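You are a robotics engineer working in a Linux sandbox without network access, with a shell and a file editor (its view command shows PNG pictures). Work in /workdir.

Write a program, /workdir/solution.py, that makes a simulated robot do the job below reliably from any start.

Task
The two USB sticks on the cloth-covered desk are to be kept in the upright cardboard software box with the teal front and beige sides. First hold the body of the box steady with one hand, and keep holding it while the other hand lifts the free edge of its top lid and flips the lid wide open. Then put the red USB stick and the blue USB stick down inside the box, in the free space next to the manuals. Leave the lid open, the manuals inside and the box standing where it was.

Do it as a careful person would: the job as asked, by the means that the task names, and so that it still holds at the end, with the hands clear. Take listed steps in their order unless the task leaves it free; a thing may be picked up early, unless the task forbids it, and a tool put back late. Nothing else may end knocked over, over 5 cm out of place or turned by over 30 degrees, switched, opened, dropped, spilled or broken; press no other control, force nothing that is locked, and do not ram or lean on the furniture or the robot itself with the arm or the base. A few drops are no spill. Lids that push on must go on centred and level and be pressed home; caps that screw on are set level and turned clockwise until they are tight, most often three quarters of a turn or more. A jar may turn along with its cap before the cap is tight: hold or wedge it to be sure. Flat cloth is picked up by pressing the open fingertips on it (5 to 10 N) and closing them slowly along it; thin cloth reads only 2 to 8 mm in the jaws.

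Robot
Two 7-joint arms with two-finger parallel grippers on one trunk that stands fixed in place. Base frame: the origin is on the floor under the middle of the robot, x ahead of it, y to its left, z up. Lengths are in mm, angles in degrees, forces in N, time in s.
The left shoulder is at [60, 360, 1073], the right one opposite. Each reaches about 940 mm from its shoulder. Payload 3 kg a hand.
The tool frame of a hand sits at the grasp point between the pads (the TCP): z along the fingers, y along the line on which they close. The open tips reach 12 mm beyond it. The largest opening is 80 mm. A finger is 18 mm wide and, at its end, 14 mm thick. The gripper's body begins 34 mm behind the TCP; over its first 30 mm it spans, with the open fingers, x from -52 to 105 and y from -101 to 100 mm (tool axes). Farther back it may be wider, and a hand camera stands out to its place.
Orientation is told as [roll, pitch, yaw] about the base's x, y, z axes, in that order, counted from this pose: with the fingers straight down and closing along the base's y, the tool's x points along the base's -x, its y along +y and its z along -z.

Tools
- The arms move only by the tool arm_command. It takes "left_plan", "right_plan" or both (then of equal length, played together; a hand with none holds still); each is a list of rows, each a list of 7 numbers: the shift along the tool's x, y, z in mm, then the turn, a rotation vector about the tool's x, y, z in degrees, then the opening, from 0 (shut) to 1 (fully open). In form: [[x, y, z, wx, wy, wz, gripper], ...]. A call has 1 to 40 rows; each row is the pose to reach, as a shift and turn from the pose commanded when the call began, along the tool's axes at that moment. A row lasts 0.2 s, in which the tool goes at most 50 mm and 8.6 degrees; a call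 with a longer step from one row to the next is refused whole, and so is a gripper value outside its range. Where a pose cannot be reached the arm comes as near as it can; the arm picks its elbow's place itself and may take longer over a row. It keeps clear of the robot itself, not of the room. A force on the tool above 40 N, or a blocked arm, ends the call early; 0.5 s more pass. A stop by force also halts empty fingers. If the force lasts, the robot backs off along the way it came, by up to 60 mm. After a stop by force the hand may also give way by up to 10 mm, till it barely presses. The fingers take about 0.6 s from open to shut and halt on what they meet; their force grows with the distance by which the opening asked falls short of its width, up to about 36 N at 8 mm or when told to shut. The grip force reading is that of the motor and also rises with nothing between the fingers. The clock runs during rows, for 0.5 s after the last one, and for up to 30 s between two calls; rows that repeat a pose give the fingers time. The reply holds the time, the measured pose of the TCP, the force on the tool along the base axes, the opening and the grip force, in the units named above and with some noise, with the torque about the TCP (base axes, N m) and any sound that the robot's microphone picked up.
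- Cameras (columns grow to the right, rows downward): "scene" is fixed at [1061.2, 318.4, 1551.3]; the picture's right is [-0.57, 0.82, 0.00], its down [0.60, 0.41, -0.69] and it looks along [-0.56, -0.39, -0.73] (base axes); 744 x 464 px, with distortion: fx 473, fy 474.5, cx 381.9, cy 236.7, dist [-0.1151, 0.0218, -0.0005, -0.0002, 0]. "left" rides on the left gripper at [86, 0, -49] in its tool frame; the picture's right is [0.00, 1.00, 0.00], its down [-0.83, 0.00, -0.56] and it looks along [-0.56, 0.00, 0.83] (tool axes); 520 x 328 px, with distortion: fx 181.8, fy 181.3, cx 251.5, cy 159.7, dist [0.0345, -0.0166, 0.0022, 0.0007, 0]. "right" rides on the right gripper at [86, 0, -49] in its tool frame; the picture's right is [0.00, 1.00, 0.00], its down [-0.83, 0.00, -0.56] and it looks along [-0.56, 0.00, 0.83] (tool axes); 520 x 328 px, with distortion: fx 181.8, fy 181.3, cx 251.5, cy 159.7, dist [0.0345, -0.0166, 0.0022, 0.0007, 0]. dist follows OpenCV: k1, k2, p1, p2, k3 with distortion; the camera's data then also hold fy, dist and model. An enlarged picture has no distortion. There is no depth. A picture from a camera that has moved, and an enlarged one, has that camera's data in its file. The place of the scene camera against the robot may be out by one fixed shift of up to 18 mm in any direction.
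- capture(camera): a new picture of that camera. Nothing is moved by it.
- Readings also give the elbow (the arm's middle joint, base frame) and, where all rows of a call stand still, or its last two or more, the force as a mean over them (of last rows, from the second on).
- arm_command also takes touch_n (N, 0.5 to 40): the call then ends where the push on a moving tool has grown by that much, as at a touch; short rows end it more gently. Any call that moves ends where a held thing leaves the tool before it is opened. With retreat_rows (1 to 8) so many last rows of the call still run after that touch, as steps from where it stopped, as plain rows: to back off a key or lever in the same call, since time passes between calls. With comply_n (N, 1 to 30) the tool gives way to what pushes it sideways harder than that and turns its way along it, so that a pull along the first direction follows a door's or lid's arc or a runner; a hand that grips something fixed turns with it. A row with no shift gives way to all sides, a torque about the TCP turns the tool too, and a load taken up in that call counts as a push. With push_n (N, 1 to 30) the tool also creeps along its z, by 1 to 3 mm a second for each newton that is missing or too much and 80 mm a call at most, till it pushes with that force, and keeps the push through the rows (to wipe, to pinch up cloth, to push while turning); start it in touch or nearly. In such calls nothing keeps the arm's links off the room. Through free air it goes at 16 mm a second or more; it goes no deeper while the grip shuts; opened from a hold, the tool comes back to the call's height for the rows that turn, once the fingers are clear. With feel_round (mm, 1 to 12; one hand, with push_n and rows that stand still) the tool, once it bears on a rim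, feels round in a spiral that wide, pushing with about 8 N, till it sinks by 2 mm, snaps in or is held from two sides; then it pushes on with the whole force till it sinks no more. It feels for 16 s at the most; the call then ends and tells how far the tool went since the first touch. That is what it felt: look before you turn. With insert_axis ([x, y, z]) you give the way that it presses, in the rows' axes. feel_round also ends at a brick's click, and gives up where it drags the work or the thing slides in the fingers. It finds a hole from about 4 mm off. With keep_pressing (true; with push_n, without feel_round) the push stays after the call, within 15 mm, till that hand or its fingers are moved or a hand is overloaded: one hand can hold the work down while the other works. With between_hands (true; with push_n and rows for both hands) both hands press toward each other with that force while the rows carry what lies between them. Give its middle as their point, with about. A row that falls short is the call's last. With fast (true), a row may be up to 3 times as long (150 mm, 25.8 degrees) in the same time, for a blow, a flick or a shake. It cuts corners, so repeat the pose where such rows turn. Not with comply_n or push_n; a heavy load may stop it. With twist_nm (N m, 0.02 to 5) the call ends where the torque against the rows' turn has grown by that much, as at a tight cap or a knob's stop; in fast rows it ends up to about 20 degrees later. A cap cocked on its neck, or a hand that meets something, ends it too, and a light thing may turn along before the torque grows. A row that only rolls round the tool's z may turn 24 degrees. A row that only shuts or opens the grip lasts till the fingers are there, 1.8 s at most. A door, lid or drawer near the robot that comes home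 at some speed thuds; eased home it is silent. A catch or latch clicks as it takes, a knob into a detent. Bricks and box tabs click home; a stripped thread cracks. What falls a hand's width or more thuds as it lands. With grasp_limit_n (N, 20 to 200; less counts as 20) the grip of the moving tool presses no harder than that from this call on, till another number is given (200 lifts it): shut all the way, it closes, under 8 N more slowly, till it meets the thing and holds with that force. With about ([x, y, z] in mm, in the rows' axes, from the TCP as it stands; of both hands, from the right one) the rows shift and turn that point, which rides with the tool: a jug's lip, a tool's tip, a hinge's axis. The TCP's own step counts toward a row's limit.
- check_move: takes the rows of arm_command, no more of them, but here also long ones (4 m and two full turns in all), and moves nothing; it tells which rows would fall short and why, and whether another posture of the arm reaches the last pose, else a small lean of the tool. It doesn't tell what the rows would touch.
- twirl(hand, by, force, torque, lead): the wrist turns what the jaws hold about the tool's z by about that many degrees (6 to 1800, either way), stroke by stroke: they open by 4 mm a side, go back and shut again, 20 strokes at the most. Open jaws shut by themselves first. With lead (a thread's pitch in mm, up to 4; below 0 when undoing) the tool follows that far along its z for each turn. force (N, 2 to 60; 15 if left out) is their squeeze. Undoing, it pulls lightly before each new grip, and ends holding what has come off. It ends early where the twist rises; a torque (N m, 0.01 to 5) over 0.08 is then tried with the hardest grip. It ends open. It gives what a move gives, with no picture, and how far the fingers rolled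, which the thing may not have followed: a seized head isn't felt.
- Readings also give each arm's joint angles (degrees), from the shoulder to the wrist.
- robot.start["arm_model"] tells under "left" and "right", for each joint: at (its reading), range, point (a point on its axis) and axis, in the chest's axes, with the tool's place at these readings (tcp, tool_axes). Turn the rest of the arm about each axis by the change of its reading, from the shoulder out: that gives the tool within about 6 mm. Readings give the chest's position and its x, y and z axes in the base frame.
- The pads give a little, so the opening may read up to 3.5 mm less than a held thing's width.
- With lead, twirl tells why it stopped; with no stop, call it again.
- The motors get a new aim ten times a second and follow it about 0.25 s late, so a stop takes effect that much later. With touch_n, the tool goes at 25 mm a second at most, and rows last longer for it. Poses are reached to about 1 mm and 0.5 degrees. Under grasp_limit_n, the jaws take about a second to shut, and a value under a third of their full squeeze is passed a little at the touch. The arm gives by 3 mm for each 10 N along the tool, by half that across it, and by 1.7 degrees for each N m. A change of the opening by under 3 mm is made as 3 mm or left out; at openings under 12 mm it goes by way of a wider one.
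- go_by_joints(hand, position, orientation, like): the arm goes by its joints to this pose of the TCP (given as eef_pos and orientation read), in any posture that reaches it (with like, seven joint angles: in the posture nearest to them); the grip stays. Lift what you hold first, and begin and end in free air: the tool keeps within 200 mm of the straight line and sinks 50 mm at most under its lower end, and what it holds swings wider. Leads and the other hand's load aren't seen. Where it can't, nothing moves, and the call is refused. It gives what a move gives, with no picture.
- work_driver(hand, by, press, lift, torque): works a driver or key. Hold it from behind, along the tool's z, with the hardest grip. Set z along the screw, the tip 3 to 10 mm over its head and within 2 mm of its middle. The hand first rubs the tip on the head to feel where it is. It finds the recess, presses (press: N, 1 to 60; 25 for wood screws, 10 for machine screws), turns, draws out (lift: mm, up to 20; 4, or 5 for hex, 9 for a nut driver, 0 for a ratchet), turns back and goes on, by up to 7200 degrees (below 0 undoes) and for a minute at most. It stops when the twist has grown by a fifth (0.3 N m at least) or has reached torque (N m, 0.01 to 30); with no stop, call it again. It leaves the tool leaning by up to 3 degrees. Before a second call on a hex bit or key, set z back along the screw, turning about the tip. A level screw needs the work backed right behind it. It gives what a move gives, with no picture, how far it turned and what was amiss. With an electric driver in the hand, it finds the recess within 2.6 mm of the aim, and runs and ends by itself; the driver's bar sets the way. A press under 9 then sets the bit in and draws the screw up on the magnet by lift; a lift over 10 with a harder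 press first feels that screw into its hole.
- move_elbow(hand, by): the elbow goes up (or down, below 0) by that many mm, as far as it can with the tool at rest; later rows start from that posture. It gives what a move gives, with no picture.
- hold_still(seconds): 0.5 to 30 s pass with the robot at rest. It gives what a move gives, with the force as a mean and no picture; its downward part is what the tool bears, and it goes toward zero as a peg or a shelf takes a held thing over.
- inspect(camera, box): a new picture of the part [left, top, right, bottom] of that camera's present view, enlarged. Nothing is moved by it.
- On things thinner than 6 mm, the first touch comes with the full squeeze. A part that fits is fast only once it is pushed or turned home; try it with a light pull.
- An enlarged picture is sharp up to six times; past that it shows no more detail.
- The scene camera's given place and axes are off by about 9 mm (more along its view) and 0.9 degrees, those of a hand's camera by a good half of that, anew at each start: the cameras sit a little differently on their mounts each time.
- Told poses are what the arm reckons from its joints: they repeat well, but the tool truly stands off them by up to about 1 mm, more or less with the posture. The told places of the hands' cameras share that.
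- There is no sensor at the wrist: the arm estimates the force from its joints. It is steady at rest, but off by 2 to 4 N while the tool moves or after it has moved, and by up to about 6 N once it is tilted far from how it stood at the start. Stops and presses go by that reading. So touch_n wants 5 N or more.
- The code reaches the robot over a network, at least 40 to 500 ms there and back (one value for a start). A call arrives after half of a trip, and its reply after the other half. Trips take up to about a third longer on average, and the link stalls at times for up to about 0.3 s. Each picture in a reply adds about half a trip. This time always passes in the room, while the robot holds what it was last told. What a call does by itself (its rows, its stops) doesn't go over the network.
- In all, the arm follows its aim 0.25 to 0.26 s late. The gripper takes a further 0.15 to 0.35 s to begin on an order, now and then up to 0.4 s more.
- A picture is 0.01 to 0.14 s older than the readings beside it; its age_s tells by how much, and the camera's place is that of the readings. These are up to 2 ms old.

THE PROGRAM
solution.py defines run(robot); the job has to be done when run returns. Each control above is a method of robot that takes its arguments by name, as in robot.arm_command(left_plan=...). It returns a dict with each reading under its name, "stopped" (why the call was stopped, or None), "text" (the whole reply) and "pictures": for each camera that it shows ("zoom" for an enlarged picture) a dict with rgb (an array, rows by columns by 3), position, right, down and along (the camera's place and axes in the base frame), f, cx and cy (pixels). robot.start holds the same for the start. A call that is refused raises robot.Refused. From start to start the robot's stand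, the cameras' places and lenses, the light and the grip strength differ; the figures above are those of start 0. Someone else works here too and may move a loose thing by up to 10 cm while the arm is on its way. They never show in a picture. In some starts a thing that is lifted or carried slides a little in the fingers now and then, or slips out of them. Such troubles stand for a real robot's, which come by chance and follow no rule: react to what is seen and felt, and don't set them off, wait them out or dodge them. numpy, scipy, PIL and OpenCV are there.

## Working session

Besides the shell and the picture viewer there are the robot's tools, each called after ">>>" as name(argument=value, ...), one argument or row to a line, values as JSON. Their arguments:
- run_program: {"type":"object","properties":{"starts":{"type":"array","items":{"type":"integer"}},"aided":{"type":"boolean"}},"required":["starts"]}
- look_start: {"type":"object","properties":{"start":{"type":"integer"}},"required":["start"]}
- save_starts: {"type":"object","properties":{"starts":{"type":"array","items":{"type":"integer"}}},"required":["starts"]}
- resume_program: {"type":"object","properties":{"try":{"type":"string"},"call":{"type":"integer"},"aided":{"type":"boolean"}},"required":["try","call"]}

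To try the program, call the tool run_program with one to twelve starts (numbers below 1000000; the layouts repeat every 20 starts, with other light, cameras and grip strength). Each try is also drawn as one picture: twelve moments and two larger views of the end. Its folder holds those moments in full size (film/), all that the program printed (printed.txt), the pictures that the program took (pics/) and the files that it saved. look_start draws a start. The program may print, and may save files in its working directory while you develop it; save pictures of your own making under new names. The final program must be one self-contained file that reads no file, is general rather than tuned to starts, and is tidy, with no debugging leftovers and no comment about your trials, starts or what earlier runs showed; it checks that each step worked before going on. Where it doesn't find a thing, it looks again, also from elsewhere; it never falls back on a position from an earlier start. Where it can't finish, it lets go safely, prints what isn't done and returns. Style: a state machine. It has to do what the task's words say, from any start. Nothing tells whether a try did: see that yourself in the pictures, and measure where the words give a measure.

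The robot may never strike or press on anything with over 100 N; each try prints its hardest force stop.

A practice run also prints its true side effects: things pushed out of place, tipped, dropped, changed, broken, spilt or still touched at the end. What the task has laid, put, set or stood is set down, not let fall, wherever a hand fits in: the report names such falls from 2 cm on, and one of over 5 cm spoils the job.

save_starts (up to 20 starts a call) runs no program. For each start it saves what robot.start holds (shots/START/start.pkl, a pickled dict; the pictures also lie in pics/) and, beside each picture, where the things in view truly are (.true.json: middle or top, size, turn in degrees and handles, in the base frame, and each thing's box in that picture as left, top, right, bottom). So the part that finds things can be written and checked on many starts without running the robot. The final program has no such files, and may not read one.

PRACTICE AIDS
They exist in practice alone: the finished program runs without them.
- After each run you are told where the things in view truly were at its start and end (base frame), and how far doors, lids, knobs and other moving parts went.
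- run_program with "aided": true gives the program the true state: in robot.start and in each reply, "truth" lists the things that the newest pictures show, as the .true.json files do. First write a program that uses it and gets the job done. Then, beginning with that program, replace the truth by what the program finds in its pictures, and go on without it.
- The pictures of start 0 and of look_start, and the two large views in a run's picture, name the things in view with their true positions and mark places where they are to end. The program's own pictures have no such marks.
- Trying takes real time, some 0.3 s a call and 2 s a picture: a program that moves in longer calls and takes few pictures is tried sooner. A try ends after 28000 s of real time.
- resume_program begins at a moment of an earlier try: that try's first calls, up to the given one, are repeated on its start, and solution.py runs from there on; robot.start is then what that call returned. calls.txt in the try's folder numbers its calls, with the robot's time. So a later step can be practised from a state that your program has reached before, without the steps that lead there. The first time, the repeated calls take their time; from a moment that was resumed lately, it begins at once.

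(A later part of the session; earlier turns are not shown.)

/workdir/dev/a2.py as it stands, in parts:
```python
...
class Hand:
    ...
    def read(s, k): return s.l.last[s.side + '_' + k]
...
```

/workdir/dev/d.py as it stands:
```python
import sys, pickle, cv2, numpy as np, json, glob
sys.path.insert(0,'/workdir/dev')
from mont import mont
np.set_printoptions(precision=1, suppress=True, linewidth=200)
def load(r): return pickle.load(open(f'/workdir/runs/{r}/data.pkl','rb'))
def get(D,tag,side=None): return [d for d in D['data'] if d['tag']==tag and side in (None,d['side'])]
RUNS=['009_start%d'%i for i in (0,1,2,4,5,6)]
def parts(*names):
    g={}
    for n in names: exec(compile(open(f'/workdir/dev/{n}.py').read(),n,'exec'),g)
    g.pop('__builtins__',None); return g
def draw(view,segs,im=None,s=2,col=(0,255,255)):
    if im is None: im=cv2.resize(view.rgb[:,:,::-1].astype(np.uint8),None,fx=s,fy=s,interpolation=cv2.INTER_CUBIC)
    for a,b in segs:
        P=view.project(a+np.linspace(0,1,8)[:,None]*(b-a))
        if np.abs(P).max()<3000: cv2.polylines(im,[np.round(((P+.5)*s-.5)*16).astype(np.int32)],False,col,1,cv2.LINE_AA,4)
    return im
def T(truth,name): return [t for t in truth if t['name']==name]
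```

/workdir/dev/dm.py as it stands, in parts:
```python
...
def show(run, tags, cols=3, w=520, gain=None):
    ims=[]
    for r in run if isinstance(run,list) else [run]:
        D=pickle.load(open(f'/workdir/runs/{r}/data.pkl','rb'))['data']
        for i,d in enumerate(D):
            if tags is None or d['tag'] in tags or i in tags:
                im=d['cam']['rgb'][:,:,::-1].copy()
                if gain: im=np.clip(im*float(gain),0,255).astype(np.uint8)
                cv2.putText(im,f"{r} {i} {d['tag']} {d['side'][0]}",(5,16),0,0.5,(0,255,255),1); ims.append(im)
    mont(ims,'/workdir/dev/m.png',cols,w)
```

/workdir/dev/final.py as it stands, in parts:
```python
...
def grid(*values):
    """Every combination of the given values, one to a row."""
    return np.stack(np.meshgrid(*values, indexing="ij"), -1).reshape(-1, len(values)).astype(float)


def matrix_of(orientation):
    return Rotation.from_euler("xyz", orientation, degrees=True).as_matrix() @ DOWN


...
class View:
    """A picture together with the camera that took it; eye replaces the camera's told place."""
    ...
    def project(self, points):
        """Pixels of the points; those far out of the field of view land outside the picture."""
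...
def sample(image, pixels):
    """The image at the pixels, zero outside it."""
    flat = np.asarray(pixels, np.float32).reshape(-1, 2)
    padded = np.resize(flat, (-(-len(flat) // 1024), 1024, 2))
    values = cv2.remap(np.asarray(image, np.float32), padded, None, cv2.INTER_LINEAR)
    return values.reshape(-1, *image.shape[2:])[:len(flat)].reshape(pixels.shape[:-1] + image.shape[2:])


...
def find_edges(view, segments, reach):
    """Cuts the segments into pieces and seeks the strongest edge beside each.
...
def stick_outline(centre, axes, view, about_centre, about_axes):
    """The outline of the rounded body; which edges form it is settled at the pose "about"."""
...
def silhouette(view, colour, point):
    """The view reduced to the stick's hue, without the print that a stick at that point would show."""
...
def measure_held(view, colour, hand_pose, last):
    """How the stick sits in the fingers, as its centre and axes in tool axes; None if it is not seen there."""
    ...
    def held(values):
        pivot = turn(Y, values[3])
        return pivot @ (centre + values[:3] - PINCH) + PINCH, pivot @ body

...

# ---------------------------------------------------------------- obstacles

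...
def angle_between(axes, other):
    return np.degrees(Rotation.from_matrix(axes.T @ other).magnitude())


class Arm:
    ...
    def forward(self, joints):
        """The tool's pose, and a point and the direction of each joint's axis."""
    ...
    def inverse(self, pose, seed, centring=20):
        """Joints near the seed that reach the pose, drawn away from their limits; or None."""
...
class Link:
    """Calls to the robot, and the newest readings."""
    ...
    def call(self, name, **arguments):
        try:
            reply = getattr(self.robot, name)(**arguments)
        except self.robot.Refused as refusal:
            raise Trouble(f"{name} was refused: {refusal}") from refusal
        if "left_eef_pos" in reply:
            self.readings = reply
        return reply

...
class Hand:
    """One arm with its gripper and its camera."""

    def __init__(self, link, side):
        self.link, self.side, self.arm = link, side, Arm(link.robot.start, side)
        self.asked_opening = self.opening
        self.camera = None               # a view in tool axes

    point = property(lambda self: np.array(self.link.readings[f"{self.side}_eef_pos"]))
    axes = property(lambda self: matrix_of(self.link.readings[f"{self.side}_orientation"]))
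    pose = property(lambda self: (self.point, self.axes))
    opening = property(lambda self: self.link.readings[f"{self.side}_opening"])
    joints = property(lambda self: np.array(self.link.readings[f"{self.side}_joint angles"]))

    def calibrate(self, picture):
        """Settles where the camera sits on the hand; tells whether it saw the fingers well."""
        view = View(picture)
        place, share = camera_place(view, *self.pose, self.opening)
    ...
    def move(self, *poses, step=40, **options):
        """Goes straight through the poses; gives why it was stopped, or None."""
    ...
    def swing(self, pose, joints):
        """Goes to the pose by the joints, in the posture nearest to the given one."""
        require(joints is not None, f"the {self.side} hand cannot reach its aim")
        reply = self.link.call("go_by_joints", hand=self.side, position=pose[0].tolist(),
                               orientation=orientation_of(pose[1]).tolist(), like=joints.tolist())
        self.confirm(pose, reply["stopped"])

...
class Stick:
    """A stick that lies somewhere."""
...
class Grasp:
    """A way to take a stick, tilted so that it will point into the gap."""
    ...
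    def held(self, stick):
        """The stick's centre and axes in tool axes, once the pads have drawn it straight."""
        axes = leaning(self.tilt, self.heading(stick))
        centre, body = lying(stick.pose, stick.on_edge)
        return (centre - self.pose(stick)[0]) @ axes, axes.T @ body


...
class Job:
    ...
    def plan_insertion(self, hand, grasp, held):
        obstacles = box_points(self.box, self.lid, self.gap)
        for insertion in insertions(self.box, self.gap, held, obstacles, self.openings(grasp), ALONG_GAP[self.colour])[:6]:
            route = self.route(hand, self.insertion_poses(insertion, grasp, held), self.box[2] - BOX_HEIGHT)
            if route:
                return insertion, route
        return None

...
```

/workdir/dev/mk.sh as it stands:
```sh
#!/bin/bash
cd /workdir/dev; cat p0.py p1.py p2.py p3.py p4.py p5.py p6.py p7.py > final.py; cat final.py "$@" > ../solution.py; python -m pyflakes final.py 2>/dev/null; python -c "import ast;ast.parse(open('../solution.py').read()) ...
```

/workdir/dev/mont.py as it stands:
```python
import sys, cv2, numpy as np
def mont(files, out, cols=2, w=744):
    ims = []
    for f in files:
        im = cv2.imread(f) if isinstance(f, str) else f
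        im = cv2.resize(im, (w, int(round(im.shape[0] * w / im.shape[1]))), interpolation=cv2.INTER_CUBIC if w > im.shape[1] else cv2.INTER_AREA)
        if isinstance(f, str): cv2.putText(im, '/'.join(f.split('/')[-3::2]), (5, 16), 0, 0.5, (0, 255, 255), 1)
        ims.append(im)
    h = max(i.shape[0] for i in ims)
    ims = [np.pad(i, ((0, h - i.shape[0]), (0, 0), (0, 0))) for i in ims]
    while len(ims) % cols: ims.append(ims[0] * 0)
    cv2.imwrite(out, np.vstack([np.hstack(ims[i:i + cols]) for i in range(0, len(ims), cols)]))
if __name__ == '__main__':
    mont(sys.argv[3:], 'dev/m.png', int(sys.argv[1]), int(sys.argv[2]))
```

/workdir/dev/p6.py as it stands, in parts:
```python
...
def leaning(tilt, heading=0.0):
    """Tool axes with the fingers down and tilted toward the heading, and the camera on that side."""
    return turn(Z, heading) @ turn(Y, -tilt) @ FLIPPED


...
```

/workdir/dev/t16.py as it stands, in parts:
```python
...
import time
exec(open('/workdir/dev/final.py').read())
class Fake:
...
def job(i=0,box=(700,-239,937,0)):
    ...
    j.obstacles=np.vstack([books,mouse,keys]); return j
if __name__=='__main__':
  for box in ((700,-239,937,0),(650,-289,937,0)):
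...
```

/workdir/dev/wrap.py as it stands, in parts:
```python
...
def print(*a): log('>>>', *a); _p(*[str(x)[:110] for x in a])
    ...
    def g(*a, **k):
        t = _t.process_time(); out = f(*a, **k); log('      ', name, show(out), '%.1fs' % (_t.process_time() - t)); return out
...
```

>>> run_program(
  starts=[0,1,3],
  aided=true,
)

```text
start 0: the program crashed; ended at 406 s after 190 calls; force stops 0; side effects: none; picture: runs/011_start0/film.png
truly, at the start (base frame, mm): software box middle [700.0, -239.0, 868.0], turned 180.0 degrees; software box lid middle [700.0, -239.0, 937.0], turned to -0.0 degrees (shut 0.0, open 170.0); usb stick middle [865.0, 0.0, 755.0], turned -90.0 degrees; usb stick middle [625.0, 180.0, 755.0], turned -90.0 degrees; handbook cover middle [711.0, -220.0, 799.0], turned to -0.0 degrees (shut 0.0, open 175.0); handbook middle [710.0, -220.0, 787.0], turned -91.0 degrees; left mouse button middle [710.0, 74.0, 774.0], slid to -0.0 (shut 0.0, open 1.0)
truly, at the end (base frame, mm): software box middle [700.0, -240.0, 868.0], turned 180.0 degrees; software box lid middle [700.0, -297.0, 945.0], turned to 164.2 degrees (shut 0.0, open 170.0); usb stick middle [866.0, -1.0, 755.0], turned -77.0 degrees; usb stick middle [625.0, 180.0, 755.0], turned -90.0 degrees; computer mouse middle [677.0, 55.0, 770.0], turned -84.0 degrees; left mouse button middle [710.0, 74.0, 774.0], slid to -0.0 (shut 0.0, open 1.0); keypad enter key middle [695.0, 247.0, 759.0], slid to -0.0 (shut 0.0, open 2.0); mouse mat middle [663.0, 32.0, 751.0], turned -90.0 degrees; keypad dot key middle [684.0, 265.0, 759.0], slid to -0.0 (shut 0.0, open 2.0); right mouse button middle [713.0, 44.0, 774.0], slid to -0.0 (shut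 0.0, open 1.0); keypad three key middle [703.0, 266.0, 760.0], slid to -0.0 (shut 0.0, open 2.0); keypad plus key middle [723.0, 248.0, 762.0], slid to -0.0 (shut 0.0, open 2.0); keypad zero key middle [683.0, 293.0, 759.0], slid to -0.0 (shut 0.0, open 2.0); keypad two key middle [702.0, 285.0, 760.0], slid to -0.0 (shut 0.0, open 2.0); keypad six key middle [722.0, 267.0, 762.0], slid to -0.0 (shut 0.0, open 2.0); keypad minus key middle [742.0, 249.0, 764.0], slid to -0.0 (shut 0.0, open 2.0)
truly, parts that move: software box lid turns from 0 (shut) to 170 (open) degrees: -0 at the start, -0 to 164.2 on the way, 164.2 at the end; handbook cover turns from 0 (shut) to 175 (open) degrees: -0 at the start, -0 to -0 on the way, -0 at the end; left mouse button slides from 0 (shut) to 1 (open) mm: -0 at the start, -0 to -0 on the way, -0 at the end; right mouse button slides from 0 (shut) to 1 (open) mm: -0 at the start, -0 to -0 on the way, -0 at the end; scroll wheel turns from 0 (shut) to 360 (open) degrees: -0 at the start, -0 to -0 on the way, -0 at the end; keypad enter key slides from 0 (shut) to 2 (open) mm: -0 at the start, -0 to -0 on the way, -0 at the end; keypad dot key slides from 0 (shut) to 2 (open) mm: -0 at the start, -0 to -0 on the way, -0 at the end; keypad plus key slides from 0 (shut) to 2 (open) mm: -0 at the start, -0 to -0 on the way, -0 at the end
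carry: go_by_joints was refused: it found no way there; nothing moved
carry: go_by_joints was refused: it found no way there; nothing moved
carry: go_by_joints was refused: it found no way there; nothing moved
carry: go_by_joints was refused: it found no way there; nothing moved
carry: go_by_joints was refused: it found no way there; nothing moved
carry: go_by_joints was refused: it found no way there; nothing moved
carry: given up
pick: no grasp reaches the red stick
carry: given up
carry: given up
pick: no grasp reaches the red stick
find_stick: given up
pick: no grasp reaches the blue stick
pick: no grasp reaches the blue stick
pick: no grasp reaches the blue stick
pick: no grasp reaches the blue stick
pick: no grasp reaches the blue stick
pick: no grasp reaches the blue stick
find_stick: given up
t 405.2
Traceback (most recent call last):
  File "solution.py", line 1301, in run
    try: j.run()
         ~~~~~^^
  File "solution.py", line 903, in run
    undone = ["open the lid"] * (self.lid < WIDE_OPEN) + [f"put the {c} stick in" for c in ALONG_GAP if c not in self.stowed]
             ~~~~~~~~~~~~~~~~~^~~~~~~~~~~~~~~~~~~~~~~~
TypeError: can't multiply sequence by non-int of type 'numpy.bool'

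start 1: the program crashed; ended at 457 s after 230 calls; force stops 0; side effects: none; picture: runs/011_start1/film.png
truly, at the start (base frame, mm): software box middle [650.0, -289.0, 868.0], turned 180.0 degrees; software box lid middle [650.0, -289.0, 937.0], turned to -0.0 degrees (shut 0.0, open 170.0); usb stick middle [815.0, -50.0, 755.0], turned -90.0 degrees; usb stick middle [575.0, 130.0, 755.0], turned -90.0 degrees
truly, at the end (base frame, mm): software box middle [650.0, -290.0, 868.0], turned -179.0 degrees; software box lid middle [651.0, -347.0, 945.0], turned to 165.4 degrees (shut 0.0, open 170.0); usb stick middle [819.0, -40.0, 755.0], turned -52.0 degrees; usb stick middle [626.0, -307.0, 831.0], turned 2.0 degrees; right mouse button middle [663.0, -6.0, 774.0], slid to -0.0 (shut 0.0, open 1.0); computer mouse middle [627.0, 5.0, 770.0], turned -84.0 degrees; left mouse button middle [660.0, 24.0, 774.0], slid to -0.0 (shut 0.0, open 1.0); manual middle [650.0, -274.0, 867.0], turned -179.0 degrees; mouse mat middle [613.0, -18.0, 751.0], turned -90.0 degrees; manual middle [650.0, -291.0, 867.0], turned -179.0 degrees; handbook cover middle [661.0, -270.0, 799.0], turned to -0.0 degrees (shut 0.0, open 175.0); handbook middle [660.0, -270.0, 787.0], turned -91.0 degrees; course book cover middle [660.0, -271.0, 775.0], turned to -0.0 degrees (shut 0.0, open 175.0); course book middle [660.0, -271.0, 762.0], turned -91.0 degrees; mouse cord middle [794.0, 58.0, 753.0]; keypad enter key middle [645.0, 197.0, 759.0], slid to -0.0 (shut 0.0, open 2.0)
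truly, parts that move: software box lid turns from 0 (shut) to 170 (open) degrees: -0 at the start, -0 to 165.4 on the way, 165.4 at the end; handbook cover turns from 0 (shut) to 175 (open) degrees: -0 at the start, -0 to -0 on the way, -0 at the end; course book cover turns from 0 (shut) to 175 (open) degrees: -0 at the start, -0 to -0 on the way, -0 at the end; right mouse button slides from 0 (shut) to 1 (open) mm: -0 at the start, -0 to -0 on the way, -0 at the end; scroll wheel turns from 0 (shut) to 360 (open) degrees: -0 at the start, -0 to -0 on the way, -0 at the end; left mouse button slides from 0 (shut) to 1 (open) mm: -0 at the start, -0 to -0 on the way, -0 at the end; keypad enter key slides from 0 (shut) to 2 (open) mm: -0 at the start, -0 to -0 on the way, -0 at the end; keypad dot key slides from 0 (shut) to 2 (open) mm: -0 at the start, -0 to -0 on the way, -0 at the end
carry: go_by_joints was refused: it found no way there; nothing moved
carry: go_by_joints was refused: it found no way there; nothing moved
carry: go_by_joints was refused: it found no way there; nothing moved
carry: go_by_joints was refused: it found no way there; nothing moved
carry: go_by_joints was refused: it found no way there; nothing moved
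carry: go_by_joints was refused: it found no way there; nothing moved
carry: given up
pick: no grasp reaches the red stick
carry: given up
carry: given up
carry: given up
find_stick: given up
pick: no grasp reaches the blue stick
pick: no grasp reaches the blue stick
CHECK True 46.697426 []
t 456.7
Traceback (most recent call last):
  File "solution.py", line 1301, in run
    try: j.run()
         ~~~~~^^
  File "solution.py", line 903, in run
    undone = ["open the lid"] * (self.lid < WIDE_OPEN) + [f"put the {c} stick in" for c in ALONG_GAP if c not in self.stowed]
             ~~~~~~~~~~~~~~~~~^~~~~~~~~~~~~~~~~~~~~~~~
TypeError: can't multiply sequence by non-int of type 'numpy.bool'

start 3: the program crashed; ended at 285 s after 170 calls; force stops 0; side effects: none; picture: runs/011_start3/film.png
truly, at the start (base frame, mm): software box middle [700.0, -239.0, 868.0], turned 180.0 degrees; software box lid middle [700.0, -239.0, 937.0], turned to -0.0 degrees (shut 0.0, open 170.0); usb stick middle [865.0, 0.0, 755.0], turned -90.0 degrees; usb stick middle [625.0, 180.0, 755.0], turned -90.0 degrees; left mouse button middle [710.0, 74.0, 774.0], slid to -0.0 (shut 0.0, open 1.0); handbook cover middle [711.0, -220.0, 799.0], turned to -0.0 degrees (shut 0.0, open 175.0); computer mouse middle [677.0, 55.0, 770.0], turned -84.0 degrees; right mouse button middle [713.0, 44.0, 774.0], slid to -0.0 (shut 0.0, open 1.0); handbook middle [710.0, -220.0, 787.0], turned -91.0 degrees; keypad enter key middle [695.0, 247.0, 759.0], slid to -0.0 (shut 0.0, open 2.0); keypad plus key middle [723.0, 248.0, 762.0], slid to -0.0 (shut 0.0, open 2.0); keypad dot key middle [684.0, 265.0, 759.0], slid to -0.0 (shut 0.0, open 2.0); keypad minus key middle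 [742.0, 249.0, 764.0], slid to -0.0 (shut 0.0, open 2.0); keypad three key middle [703.0, 266.0, 760.0], slid to -0.0 (shut 0.0, open 2.0); keypad six key middle [722.0, 267.0, 762.0], slid to -0.0 (shut 0.0, open 2.0); keypad star key middle [760.0, 250.0, 765.0], slid to -0.0 (shut 0.0, open 2.0)
truly, at the end (base frame, mm): software box middle [700.0, -241.0, 868.0], turned 180.0 degrees; software box lid middle [700.0, -298.0, 945.0], turned to 165.1 degrees (shut 0.0, open 170.0); usb stick middle [833.0, -65.0, 755.0], turned -89.0 degrees; usb stick middle [625.0, 180.0, 755.0], turned -90.0 degrees; computer mouse middle [677.0, 55.0, 770.0], turned -84.0 degrees; left mouse button middle [710.0, 74.0, 774.0], slid to -0.0 (shut 0.0, open 1.0); keypad enter key middle [695.0, 247.0, 759.0], slid to -0.0 (shut 0.0, open 2.0); keypad dot key middle [684.0, 265.0, 759.0], slid to -0.0 (shut 0.0, open 2.0); mouse mat middle [663.0, 32.0, 751.0], turned -90.0 degrees; right mouse button middle [713.0, 44.0, 774.0], slid to -0.0 (shut 0.0, open 1.0); keypad three key middle [703.0, 266.0, 760.0], slid to -0.0 (shut 0.0, open 2.0); keypad plus key middle [723.0, 248.0, 762.0], slid to -0.0 (shut 0.0, open 2.0); keypad zero key middle [683.0, 293.0, 759.0], slid to -0.0 (shut 0.0, open 2.0); keypad two key middle [702.0, 285.0, 760.0], slid to -0.0 (shut 0.0, open 2.0); keypad six key middle [722.0, 267.0, 762.0], slid to -0.0 (shut 0.0, open 2.0); keypad minus key middle [742.0, 249.0, 764.0], slid to -0.0 (shut 0.0, open 2.0)
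truly, parts that move: software box lid turns from 0 (shut) to 170 (open) degrees: -0 at the start, -0 to 165.1 on the way, 165.1 at the end; left mouse button slides from 0 (shut) to 1 (open) mm: -0 at the start, -0 to -0 on the way, -0 at the end; handbook cover turns from 0 (shut) to 175 (open) degrees: -0 at the start, -0 to -0 on the way, -0 at the end; right mouse button slides from 0 (shut) to 1 (open) mm: -0 at the start, -0 to -0 on the way, -0 at the end; keypad enter key slides from 0 (shut) to 2 (open) mm: -0 at the start, -0 to -0 on the way, -0 at the end; keypad plus key slides from 0 (shut) to 2 (open) mm: -0 at the start, -0 to -0 on the way, -0 at the end; keypad dot key slides from 0 (shut) to 2 (open) mm: -0 at the start, -0 to -0 on the way, -0 at the end; keypad minus key slides from 0 (shut) to 2 (open) mm: -0 at the start, -0 to -0 on the way, -0 at the end
carry: go_by_joints was refused: it found no way there; nothing moved
carry: go_by_joints was refused: it found no way there; nothing moved
carry: go_by_joints was refused: it found no way there; nothing moved
carry: go_by_joints was refused: it found no way there; nothing moved
carry: go_by_joints was refused: it found no way there; nothing moved
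carry: go_by_joints was refused: it found no way there; nothing moved
carry: given up
pick: the red stick is no longer where it was
pick: no grasp reaches the red stick
pick: no grasp reaches the red stick
find_stick: given up
pick: no grasp reaches the blue stick
pick: no grasp reaches the blue stick
pick: no grasp reaches the blue stick
pick: no grasp reaches the blue stick
pick: no grasp reaches the blue stick
pick: no grasp reaches the blue stick
find_stick: given up
t 284.7
Traceback (most recent call last):
  File "solution.py", line 1301, in run
    try: j.run()
         ~~~~~^^
  File "solution.py", line 903, in run
    undone = ["open the lid"] * (self.lid < WIDE_OPEN) + [f"put the {c} stick in" for c in ALONG_GAP if c not in self.stowed]
             ~~~~~~~~~~~~~~~~~^~~~~~~~~~~~~~~~~~~~~~~~
TypeError: can't multiply sequence by non-int of type 'numpy.bool'
```

```bash
cd /workdir; sed -n 1,112p runs/011_start0/log.txt | grep -v "^  \[" | sed -E 's/arm_command|\.(go|move|send|grip|look|confirm)//g; s/ +/ /g' | cut -c1-175
```

```text
 TRUE software box [700.0, -239.0, 868.0] 180.0 0
 TRUE usb stick [865.0, 0.0, 755.0] -90.0 90
 TRUE usb stick [625.0, 180.0, 755.0] -90.0 90
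t=7.4 find_box.park go r [ 520.7 -559.9 1199.7] [ 0 0 -180] F [ 1 0 -3] o 79.9 q [ 34 -18 -50 111 -14 81 -192] 
 search_box (([ 703.4, -244.7, 934.3, -0.2]), f64(3.883709032373904)) 0.4s
t=10.6 find_box ar r [ 718.6 -263.1 1135.3] [ 0 0 180] F [ 0 -1 -3] o 79.9 q [ 40 24 -40 82 16 79 -181] 
 measure_box [ 699. -240.8 935.5 -0.3] 0.0s
t=14.1 hold_box.park go r [ 520.7 -559.8 1199.9] [ 0 0 180] F [ 1 -1 -3] o 79.9 q [ 34 -18 -50 112 -14 81 -192] 
t=17.9 hold_box go l [549.7 -40. 995.1] [175 90 -6] F [-2 0 3] o 79.9 q [ 87 23 -37 127 -118 60 -22] 
t=20.3 hold_box ar l [ 570. -239.4 880.7] [ 13 90 -167] F [-2 0 3] o 79.9 q [ 77 58 -23 82 -98 59 -35] 
t=23.6 hold_box_down ar r [ 691.1 -259.8 1106.4] [ 0 0 180] F [ 0 0 -2] o 79.9 q [ 44 19 -40 93 13 73 -179] 
 measure_box [ 698.9 -240.8 935.9 -0.3] 0.0s
t=26.5 hold_box ar l [ 604.4 -240.8 860.8] [-98 90 82] F [-2 1 1] o 79.9 q [ 73 65 -23 74 -98 58 -36] 
t=28.3 hold_box_down ar r [ 694.3 -258.7 1105. ] [ 0 0 180] F [ 1 0 -3] o 79.9 q [ 43 20 -40 93 13 73 -179] 
 measure_box [ 699.2 -240.8 935.7 -0.3] 0.0s
t=31.4 hold_box ar l [ 650. -240. 860.8] [153 90 -27] F [-1 1 1] o 79.9 q [ 68 69 -23 65 -98 54 -39] 
t=32.4 hold_box_down ar r [ 694.7 -258.8 1106.1] [ 0 0 180] F [ 0 0 -4] o 79.9 q [ 43 20 -40 92 13 73 -178] 
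 measure_box [ 699.1 -240.7 935.5 -0.3] 0.0s
t=36.6 hold_box ar l [ 649.7 -240.3 861. ] [157 90 -23] F [-2 1 2] o 57.1 q [ 68 69 -23 65 -98 54 -39] 
t=37.6 open_lid_down ar r [ 694.2 -259.5 1105.7] [ 0 0 180] F [ 0 0 -4] o 79.9 q [ 44 19 -40 93 12 72 -178] 
 measure_box [ 699.1 -240.8 935.3 -0.3] 0.0s
 lid_angle -0.42970055787134126 0.3s
t=40.0 open_lid ar r [ 694. -243.8 965.2] [ -5 0 180] F [-1 -1 -4] o 79.9 q [ 40 27 -35 104 24 56 -186] 
t=42.0 open_lid ar r [ 694.4 -245.5 936.8] [ -5 0 180] F [ 2 0 -1] o 79.9 q [ 39 29 -33 105 26 52 -186] 
t=45.0 open_lid ar r [ 693.4 -251.7 936.5] [ -5 0 180] F [ 1 2 -3] o 79.9 q [ 38 29 -33 104 25 53 -187] STOP stopped in row 11 (right hand): the force on the tool changed by a
t=51.6 open_lid ar r [ 694.1 -265.4 972.1] [ -5 0 179] F [ 2 0 -3] o 79.9 q [ 38 25 -34 104 23 56 -186] 
t=55.8 open_lid ar r [ 693.8 -356.4 959.3] [ -5 0 180] F [ 0 0 -3] o 79.9 q [ 31 26 -36 106 24 55 -196] 
t=57.0 open_lid_down ar r [ 693.8 -356.2 995.2] [ -5 0 180] F [ 0 0 -3] o 79.9 q [ 32 23 -36 104 21 59 -194] 
t=58.6 open_lid_down ar r [ 694. -259.4 1104.8] [ 0 0 179] F [ 1 0 -5] o 79.9 q [ 41 19 -38 93 12 73 -178] 
 measure_box [ 698.9 -241.8 934.5 -0.6] 0.0s
 lid_angle 162.579963250648 0.3s
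t=62.2 let_go.leave_box ar l [ 649.7 -240.8 861. ] [-171 90 9] F [-2 0 2] o 79.9 q [ 68 70 -23 65 -98 54 -39] 
t=65.2 let_go.leave_box ar l [550.4 -40.9 994.5] [-177 90 3] F [-1 2 2] o 79.9 q [ 85 22 -35 127 -119 61 -22] 
t=66.2 let_go_down ar r [ 694.5 -260.3 1104.9] [ 0 0 180] F [ 0 0 -2] o 79.9 q [ 41 19 -38 93 12 73 -178] 
 measure_box [ 699. -241.1 934.8 -0.6] 0.0s
 find_gap -18.0 0.0s
t=69.9 find_stick.scan.travel.park go r [ 520.7 -559.4 1200.1] [ 0 0 180] F [-1 -2 -1] o 79.9 q [ 34 -18 -50 111 -14 81 -192] 
t=74.4 find_stick.scan.travel go l [701.1 146.2 994.6] [ 0 25 158] F [-1 1 0] o 79.9 q [ -29 26 49 114 -36 27 -160] 
t=75.5 find_stick.scan ar l [700.9 145.7 994.9] [ 0 25 157] F [-2 1 0] o 79.9 q [ -30 27 50 114 -36 26 -161] 
t=77.3 find_stick.scan ar l [635.6 119.2 994.3] [ 0 25 157] F [-1 0 0] o 79.9 q [ -32 17 54 126 -34 22 -156] 
t=78.9 find_stick.scan ar l [662.9 53.9 994.6] [ 0 25 157] F [-1 1 0] o 79.9 q [ -18 26 47 113 -41 29 -148] 
 search_stick [(1.19, [859, 0, 752, 180], False), (0.86, [859, 7, 750, 180], True), (0.67, [855, 1, 757, 180], True)] 0.1s
 measure_stick (([860.1, -0.4, 751.5, 179.7]), f32(0.8947368)) 0.2s
 measure_stick (([857. , 4.3, 761.8, 179.7]), f32(0.53874624)) 0.3s
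 search_stick [(1.04, [618, 183, 746, -181], False), (0.98, [618, 178, 741, 180], True), (0.9, [614, 187, 736, 181], False)] 0.1s
 measure_stick (([ 620. , 181.6, 754. , -180.2]), f32(0.9705882)) 0.2s
 measure_stick (([ 620.4, 179.1, 763.5, -175.9]), f32(0.3888889)) 0.4s
t=83.8 find_stick.scan.travel go l [830.5 67.4 995.2] [ 0 25 156] F [-1 1 1] o 79.9 q [ -10 54 47 71 -47 46 -163] 
t=84.8 find_stick.scan ar l [831. 67.7 995. ] [ 0 25 156] F [-1 1 1] o 79.9 q [ -10 54 47 71 -46 47 -163] 
t=86.7 find_stick.scan ar l [763.7 43.7 994.5] [ 0 25 155] F [-1 1 1] o 79.9 q [ -14 44 48 89 -48 40 -154] 
t=88.3 find_stick.scan ar l [789.5 -21.8 995.1] [ 0 25 156] F [-2 2 0] o 79.9 q [ -1 53 45 71 -48 47 -154] 
 search_stick [(1.27, [861, 2, 754, 179], False), (1.27, [860, 2, 754, 178], False), (0.72, [861, 0, 748, 186], True)] 0.1s
 measure_stick (([859.5, 2. , 758.9, 179.7]), f32(0.7777778)) 0.2s
 measure_stick (([859.4, -0.5, 755.3, 179.7]), f32(0.6851976)) 0.2s
 search_stick [(1.66, [622, 183, 754, 178], False), (1.64, [620, 184, 751, 179], False), (1.17, [616, 182, 743, 178], True)] 0.1s
 measure_stick (([621.8, 183.2, 756.4, 180. ]), f32(0.8787879)) 0.3s
 measure_stick (([619.1, 182.3, 758.9, 180.1]), f32(0.44952586)) 0.3s
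 raised_points 2309 1.7s
 PLAN Grasp(side='left', quarter=0, tilt=28, skew=0, roll=0) [ 20. 56.9 12.1 50.8 -28.3 49.7 -141.8] 0.3s
t=94.8 pick.travel go l [849.6 1.9 994.3] [ 0 28 180] F [0 0 0] o 79.9 q [ 20 57 12 51 -28 50 -142] 
t=101.8 pick ar l [849.1 1.9 839.4] [ 0 28 179] F [0 1 0] o 36.0 q [ 21 70 9 49 -31 39 -138] 
 measure_stick (([858.5, -0.8, 755.6, -0.4]), f32(1.0)) 0.1s
t=105.1 pick ar l [848.7 -1.2 790.6] [ 0 28 180] F [-1 0 1] o 36.0 q [ 22 78 9 42 -31 37 -138] 
 measure_stick (([858.5, -1.5, 754.9, -0.4]), f32(1.0)) 0.1s
t=107.0 pick ar l [848.1 -1.6 777. ] [ 0 28 -180] F [-2 -1 0] o 36.0 q [ 22 81 9 38 -30 38 -138] 
t=111.0 pick ar l [848.3 -1.2 765.1] [ 0 28 180] F [-1 -1 0] o 36.0 q [ 24 87 8 28 -28 42 -140] STOP stopped in row 16 (left hand): the force on the tool changed by as much as
t=113.8 pick ar l [848.6 -0.8 765.1] [ 0 28 179] F [-1 -1 1] o 18.0 q [ 23 87 8 29 -28 41 -141] 
t=116.7 carry ar l [848.2 -1.1 994.9] [ 0 28 180] F [-1 1 0] o 18.0 q [ 20 57 12 50 -28 51 -142] 
 TRUE usb stick [864.0, -1.0, 985.0] -90.0 90
 measure_held (array([ 3.9, 0.4, 14.1]), np.float64(23.4)) 0.1s
>>> carry: go_by_joints was refused: it found no way there; nothing moved
 measure_held (array([ 3.9, 0.5, 13.7]), np.float64(27.4)) 0.1s
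>>> carry: go_by_joints was refused: it found no way there; nothing moved
 measure_held (array([ 3.9, 0.5, 13.7]), np.float64(27.1)) 0.1s
>>> carry: go_by_joints was refused: it found no way there; nothing moved
 measure_held (array([ 4. , 0.4, 13.7]), np.float64(27.0)) 0.1s
>>> carry: go_by_joints was refused: it found no way there; nothing moved
 measure_held (array([ 4. , 0.4, 13.6]), np.float64(27.0)) 0.1s
>>> carry: go_by_joints was refused: it found no way there; nothing moved
 measure_held (array([ 3.9, 0.5, 13.7]), np.float64(27.1)) 0.1s
>>> carry: go_by_joints was refused: it found no way there; nothing moved
>>> carry: given up
t=123.7 put_back.travel go l [848.5 -1.2 995. ] [ 0 28 180] F [-2 1 0] o 18.0 q [ 25 57 3 50 -19 49 -145] 
```

```bash
cd /workdir/dev; cat > ob.py <<'E'
from d import *
exec(open('/workdir/dev/final.py').read())
def view(d,D):
    s=d['side']; return View(d['cam'],np.array(d['read'][s+'_eef_pos'])+matrix_of(d['read'][s+'_orientation'])@D['mount'][s])
def obs_image(D,i,half=170):
    d=D['data'][i]; v=view([e for e in D['data'][:i] if e['tag'].startswith('find_stick.scan')][-1],D)
    ctr=d['stick'][:3]; ax=np.arange(-half,half,half/200); xy=grid(ax,ax)+ctr[:2]
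    img=sample(v.rgb,v.project(np.c_[xy,np.full(len(xy),ctr[2]-5)])).reshape(400,400,3)
    im=np.clip(img*.8,0,255).astype(np.uint8)[::-1,::-1,::-1].copy()
    P=d['points']; P=P[np.argsort(P[:,2])]
    if len(P):
      col=cv2.applyColorMap(np.clip((P[:,2]-750)*255/100,0,255).astype(np.uint8)[:,None],cv2.COLORMAP_TURBO)[:,0]
      for p,k in zip(P,col): cv2.circle(im,(int(200-(p[1]-ctr[1])*200/half),int(200-(p[0]-ctr[0])*200/half)),1,k.tolist(),-1)
    cv2.putText(im,f"{i} {d['stick'].round()} {d['on_edge']}",(5,16),0,.5,(0,255,255)); return im
if __name__=='__main__':
    ims=[]
    for a in sys.argv[1:]:
        r,*k=a.split(':'); D=load(r); I=[i for i,d in enumerate(D['data']) if d['tag']=='obstacles']; print(r,len(I))
        ims+=[obs_image(D,i) for i in ([I[int(x)] for x in k] or I)]
    mont(ims,'/workdir/dev/m.png',4,400)
E
python ob.py 011_start0:0:1:-1:-2 011_start3:1:2:-1 011_start1:-1; cat > t18.py <<'E'
from t16 import *
j=job(0); j.stick=Stick(np.array([858.5,-1.5,754.9,-.4]),False); g=Grasp('left',0,28,0,0)
q=np.array([20,57,12,50,-28,51,-142.]); j.link.readings.update({'left_eef_pos':[848.2,-1.1,994.9],'left_joint angles':q}); j.box=np.array([699,-241.1,934.8,-.6])
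ins,(a2,q2)=j.plan_insertion(j.left,g,g.held(j.stick)); print(q2,a2[0])
print([ (j.left.arm.forward(q+x*(q2-q))[0]).round().tolist() for x in np.linspace(0,1,7)])
E
python t18.py; grep -A3 "PLAN" ../runs/011_start1/log.txt | grep -E "PLAN|travel" | cut -c1-170;  grep -E "carry.travel|carry.rise|insert" ../runs/011_start1/log.txt | cut -c1-170 | tail -12
```

```text
011_start0 11
011_start3 10
011_start1 8
[ -10.6   44.9   41.3   88.1   47.    44.4 -106.1] [ 726.4  -14.3 1000.4]
[[849.0, 6.0, 997.0], [831.0, 8.0, 974.0], [809.0, 6.0, 963.0], [788.0, 0.0, 963.0], [766.0, -6.0, 971.0], [746.0, -11.0, 985.0], [726.0, -14.0, 1000.0]]
       PLAN Grasp(side='left', quarter=0, tilt=28, skew=16, roll=0) [  28.3   55.     8.3   51.2  -32.5   58.5 -118.2] 0.3s
t=82.8 pick.travel go l [800.5 -49.2 997.4] [   0   28 -164] F [0 2 0] o 80.0 q [  28   55    8   51  -32   58 -118]  
       PLAN Grasp(side='left', quarter=0, tilt=28, skew=0, roll=0) [  27.2   56.5   11.    48.8  -35.    60.2 -117.2] 0.1s
t=162.9 pick.travel go l [803.  -48.9 998.5] [   0   28 -163] F [ 1  2 -1] o 35.2 q [  27   56   11   49  -35   60 -117]  
       PLAN Grasp(side='left', quarter=0, tilt=28, skew=0, roll=-10) [  22.3   50.7   13.9   61.6  -34.4   46.2 -112.1] 0.5s
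t=218.8 pick.travel go l [804.6 -46.8 997.9] [  11   28 -158] F [1 2 1] o 36.0 q [  22   51   14   62  -34   46 -112]  
       PLAN Grasp(side='right', quarter=0, tilt=20, skew=16, roll=0) [  -5.7   47.6   46.9   62.2  -32.1   62.4 -182.4] 6.5s
t=280.8 pick.travel.park go l [ 520.2  560.5 1199.9] [   0    0 -180] F [1 0 0] o 36.0 q [  50  -26  -60  111  -23   84 -185]  
t=285.1 pick.travel go r [ 805.3  -50.3 1098. ] [   0   20 -142] F [1 0 0] o 80.0 q [  -5   47   46   62  -31   62 -183]  
       PLAN Grasp(side='left', quarter=0, tilt=20, skew=0, roll=0) [  47.5   -0.5  -22.3  136.6  -19.2   26.9 -138.9] 0.1s
t=412.1 pick.travel go l [560.2 130.1 998.3] [   0   20 -180] F [1 1 0] o 36.0 q [  54   -1  -29  137  -19   27 -139]  
t=436.4 carry.travel go l [ 618.5  -64.  1003.8] [  0 -75 -89] F [0 2 1] o 18.0 q [  10   27   19  108   93   54 -133]  
t=438.1 insert ar l [ 621.  -158.6 1005.1] [  1 -75 -89] F [ 0  2 -1] o 18.0 q [  17   35   22   96   94   44 -130]  
  [90] insert inspect left
t=440.5 insert ar l [ 625.9 -299.4 1002.9] [ -2 -75 -86] F [0 1 0] o 18.0 q [  32   53   21   67   85   35 -116]  
  [91] insert.look_at_held inspect left
t=442.2 insert ar l [ 626.  -298.4  986.2] [  2 -74 -90] F [1 0 0] o 18.0 q [  32   54   21   67   85   34 -118]  
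t=446.5 insert ar l [ 626.1 -298.4  950.9] [  0 -74 -88] F [1 1 0] o 18.0 q [  32   58   21   66   86   34 -120]  
t=449.2 insert ar l [ 626.2 -298.3  950.9] [  0 -74 -88] F [1 1 0] o 36.0 q [  32   58   21   66   86   34 -120]  thud
```

View /workdir/dev/m.png

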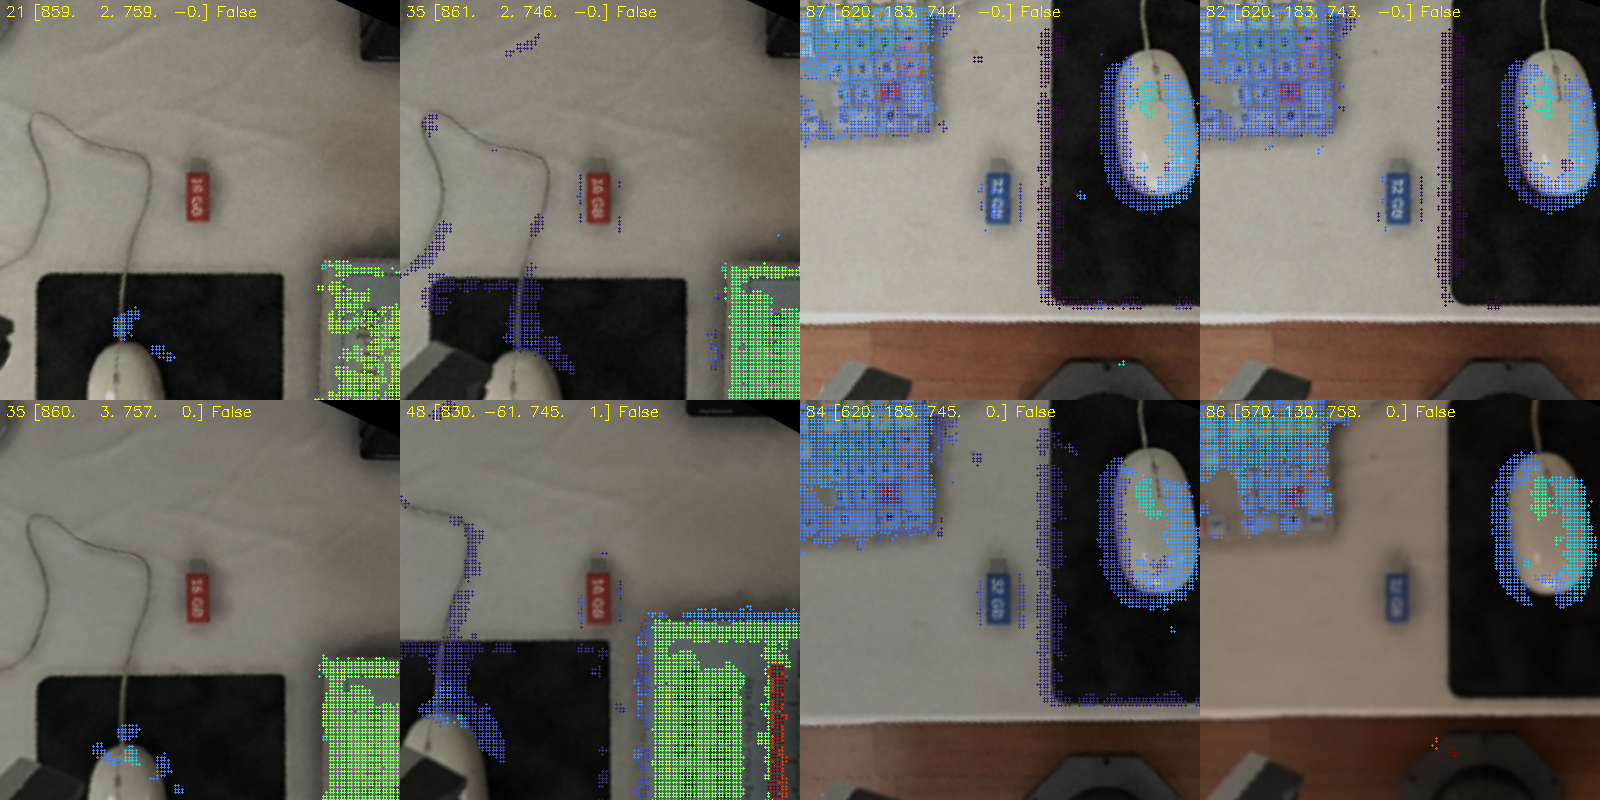

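```bash
cd /workdir; sed -n 52,62p runs/011_start0/calls.txt | cut -c1-220; cat > dev/x1.py <<'E'
def run(robot):
    np.set_printoptions(precision=1, suppress=True, linewidth=250)
    import pickle
    robot.start['arm_model'] = pickle.load(open('/workdir/shots/0/start.pkl','rb'))['arm_model'] if 'arm_model' not in robot.start else robot.start['arm_model']
    link = Link(robot); h = Hand(link, 'left'); h.asked_opening = 0
    home, qh = h.pose, h.joints
    D = np.column_stack([[0, np.sin(np.radians(28)), -np.cos(np.radians(28))], X, [0, -np.cos(np.radians(28)), -np.sin(np.radians(28))]])
    far = np.array([726.4, -14.3, 1000.4])
    rows = [[*(far - h.point) @ h.axes, *Rotation.from_matrix(h.axes.T @ D).as_rotvec(degrees=True), 0]]
    print(robot.check_move(left_plan=np.array(rows).tolist())['text'][:400])
    for name, p, seed in (('same', far, (-10.6, 44.9, 41.3, 88.1, 47, 44.4, -106.1)), ('a2 posture', far, (9, 42, 22, 81, 56, 47, -103)), ('up30', far + 30 * Z, (9, 42, 22, 81, 56, 47, -103)), ('down60', far - 60 * Z, (9, 42, 22, 81, 56, 47, -103)), ('elbow', far, (25, 35, 0, 88, 65, 50, -115))):
        q = h.arm.inverse((p, D), seed, centring=0)
        zs = [h.arm.forward(h.joints + x * (q - h.joints))[0][2] for x in np.linspace(0, 1, 21)]
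        try:
            t = link.readings['time_s']; h.swing((p, D), q); print(name, 'ok', q, h.joints, 'sink', round(min(zs[0], zs[-1]) - min(zs)), link.readings['time_s'] - t)
            h.swing(home, qh)
        except Trouble as e: print(name, q, 'sink', round(min(zs[0], zs[-1]) - min(zs)), e, h.point)
    t = link.readings['time_s']; print(h.move((far, D)), h.point, angle_between(h.axes, D), h.joints, link.readings['time_s'] - t)
E
dev/mk.sh x1.py
```

```text
52 90.1 s inspect
53 94.8 s go_by_joints
54 101.8 s arm_command
55 102.1 s inspect
56 105.1 s arm_command
57 105.4 s inspect
58 107.0 s arm_command
59 111.0 s arm_command
60 113.8 s arm_command
61 116.7 s arm_command
62 117.0 s inspect
1252 final.py
```

>>> resume_program(
  try="011_start0",
  call=61,
  aided=true,
)

```text
start 0: the program ran to its end; ended at 123 s after 7 calls; force stops 0; side effects: stick is still touched; picture: runs/012_start0/film.png
truly, at the start (base frame, mm): software box middle [700.0, -239.0, 868.0], turned 180.0 degrees; software box lid middle [700.0, -239.0, 937.0], turned to -0.0 degrees (shut 0.0, open 170.0); usb stick middle [865.0, 0.0, 755.0], turned -90.0 degrees; usb stick middle [625.0, 180.0, 755.0], turned -90.0 degrees; handbook cover middle [711.0, -220.0, 799.0], turned to -0.0 degrees (shut 0.0, open 175.0); handbook middle [710.0, -220.0, 787.0], turned -91.0 degrees; left mouse button middle [710.0, 74.0, 774.0], slid to -0.0 (shut 0.0, open 1.0)
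truly, at the end (base frame, mm): software box middle [700.0, -240.0, 868.0], turned 180.0 degrees; software box lid middle [700.0, -297.0, 945.0], turned to 164.2 degrees (shut 0.0, open 170.0); usb stick middle [728.0, -23.0, 985.0], turned 0.0 degrees; usb stick middle [625.0, 180.0, 755.0], turned -90.0 degrees; right mouse button middle [713.0, 44.0, 774.0], slid to -0.0 (shut 0.0, open 1.0); left mouse button middle [710.0, 74.0, 774.0], slid to -0.0 (shut 0.0, open 1.0); computer mouse middle [677.0, 55.0, 770.0], turned -84.0 degrees; manual middle [700.0, -223.0, 867.0], turned 180.0 degrees; mouse mat middle [663.0, 32.0, 751.0], turned -90.0 degrees; manual middle [700.0, -240.0, 867.0], turned 180.0 degrees; handbook cover middle [711.0, -220.0, 799.0], turned to -0.0 degrees (shut 0.0, open 175.0); handbook middle [710.0, -220.0, 787.0], turned -91.0 degrees; mouse cord middle [844.0, 108.0, 753.0]; course book cover middle [710.0, -221.0, 775.0], turned to -0.0 degrees (shut 0.0, open 175.0); course book middle [710.0, -221.0, 762.0], turned -91.0 degrees; keypad minus key middle [742.0, 249.0, 764.0], slid to -0.0 (shut 0.0, open 2.0)
truly, parts that move: software box lid turns from 0 (shut) to 170 (open) degrees: -0 at the start, -0 to 164.2 on the way, 164.2 at the end; handbook cover turns from 0 (shut) to 175 (open) degrees: -0 at the start, -0 to -0 on the way, -0 at the end; left mouse button slides from 0 (shut) to 1 (open) mm: -0 at the start, -0 to -0 on the way, -0 at the end; right mouse button slides from 0 (shut) to 1 (open) mm: -0 at the start, -0 to -0 on the way, -0 at the end; keypad enter key slides from 0 (shut) to 2 (open) mm: -0 at the start, -0 to -0 on the way, -0 at the end; keypad dot key slides from 0 (shut) to 2 (open) mm: -0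 at the start, -0 to -0 on the way, -0 at the end; keypad plus key slides from 0 (shut) to 2 (open) mm: -0 at the start, -0 to -0 on the way, -0 at the end; keypad three key slides from 0 (shut) to 2 (open) mm: -0 at the start, -0 to -0 on the way, -0 at the end
every row is in reach
same [ -10.7   44.6   41.5   88.6   47.4   43.7 -106.1] sink 33 go_by_joints was refused: it found no way there; nothing moved [847.8  -0.9 994.9]
a2 posture [   1.8   39.5   24.    87.3   61.    50.6 -111.2] sink 25 go_by_joints was refused: it found no way there; nothing moved [847.8  -0.9 994.9]
up30 [   1.8   37.1   23.8   87.    60.3   52.  -108.5] sink 13 go_by_joints was refused: it found no way there; nothing moved [847.8  -0.9 994.9]
down60 [   1.9   45.1   24.3   86.8   62.    48.1 -116.3] sink 4 go_by_joints was refused: it found no way there; nothing moved [847.8  -0.9 994.9]
elbow [  17.9   37.4    2.3   86.4   73.6   58.7 -114.4] sink 32 go_by_joints was refused: it found no way there; nothing moved [847.8  -0.9 994.9]
None [ 727.   -14.3 1000.5] 0.3007935063487935 [ -14.8   47.4   47.6   89.2   41.2   40.9 -103.5] 6.0
```

```bash
cd /workdir/dev; cat > t19.py <<'E'
from ob import *
ims=[]
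for r in ('011_start0','011_start1','011_start3'):
    D=load(r); prev=None
    for i,d in enumerate(D['data']):
        if d['tag'].endswith('look_at_held'):
            s=d['side']; p=np.array(d['read'][s+'_eef_pos']); R=matrix_of(d['read'][s+'_orientation']); v=view(d,D)
            if d['tag'].startswith('carry'):
                t=np.degrees(np.arccos(-R[2,2])); G=leaning(t)
            last=(G.T@[10,0,-10],G.T); out=measure_held(v,d['colour'],(p,R),last)
            ce,bo=out; e=((G@(ce+20*bo[:,0]))[2]+10,np.degrees(np.arctan2(bo[2,0],bo[0,0]))-t)
            print(r[-1],i,round(t),np.array(e),end=' | ')
            if abs(e[1])>3 and len(ims)<4 and prev!=(r,round(t)):
                prev=(r,round(t)); u=(v.project(p+R@ce)*2).astype(int); seg=stick_outline(p+R@last[0],R@last[1],v,p+R@ce,R@bo)
                v.rgb=np.clip(v.rgb*1.3,0,255); im=draw(v,seg,s=2); f=find_edges(silhouette(v,d['colour'],p),seg,4)
                for q,s in zip(f[2],f[4]): cv2.circle(im,tuple(np.round(q*2+.5).astype(int)),2,(0,int(255*s),0),-1)
                ims.append(im[u[1]-230:u[1]+230,u[0]-190:u[0]+190])
    print()
mont(ims,'m.png',4,380)
E
python t19.py
```

```text
0 24 28 [ 0.7 -4.1] | 0 25 28 [-0.4 -0. ] | 0 26 28 [-0.2 -0.5] | 0 27 28 [-0.  -0.6] | 0 28 28 [-0.  -0.6] | 0 29 28 [-0.2 -0.4] | 
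1 24 28 [ 2.5 -2.4] | 1 25 28 [ 2.5 -2.3] | 1 26 28 [ 2.6 -2.4] | 1 27 28 [ 2.1 -1.9] | 1 28 28 [ 2.1 -2. ] | 1 29 28 [ 2.3 -2.3] | 1 89 20 [ 1.7 -4.6] | 1 91 20 [ 1.5 -3.8] | 
3 24 28 [ 0.5 -3.8] | 3 25 28 [ 0.8 -4.1] | 3 26 28 [ 0.5 -3.8] | 3 27 28 [ 0.7 -4. ] | 3 28 28 [ 0.3 -3.5] | 3 29 28 [ 0.6 -3.9] | 
```

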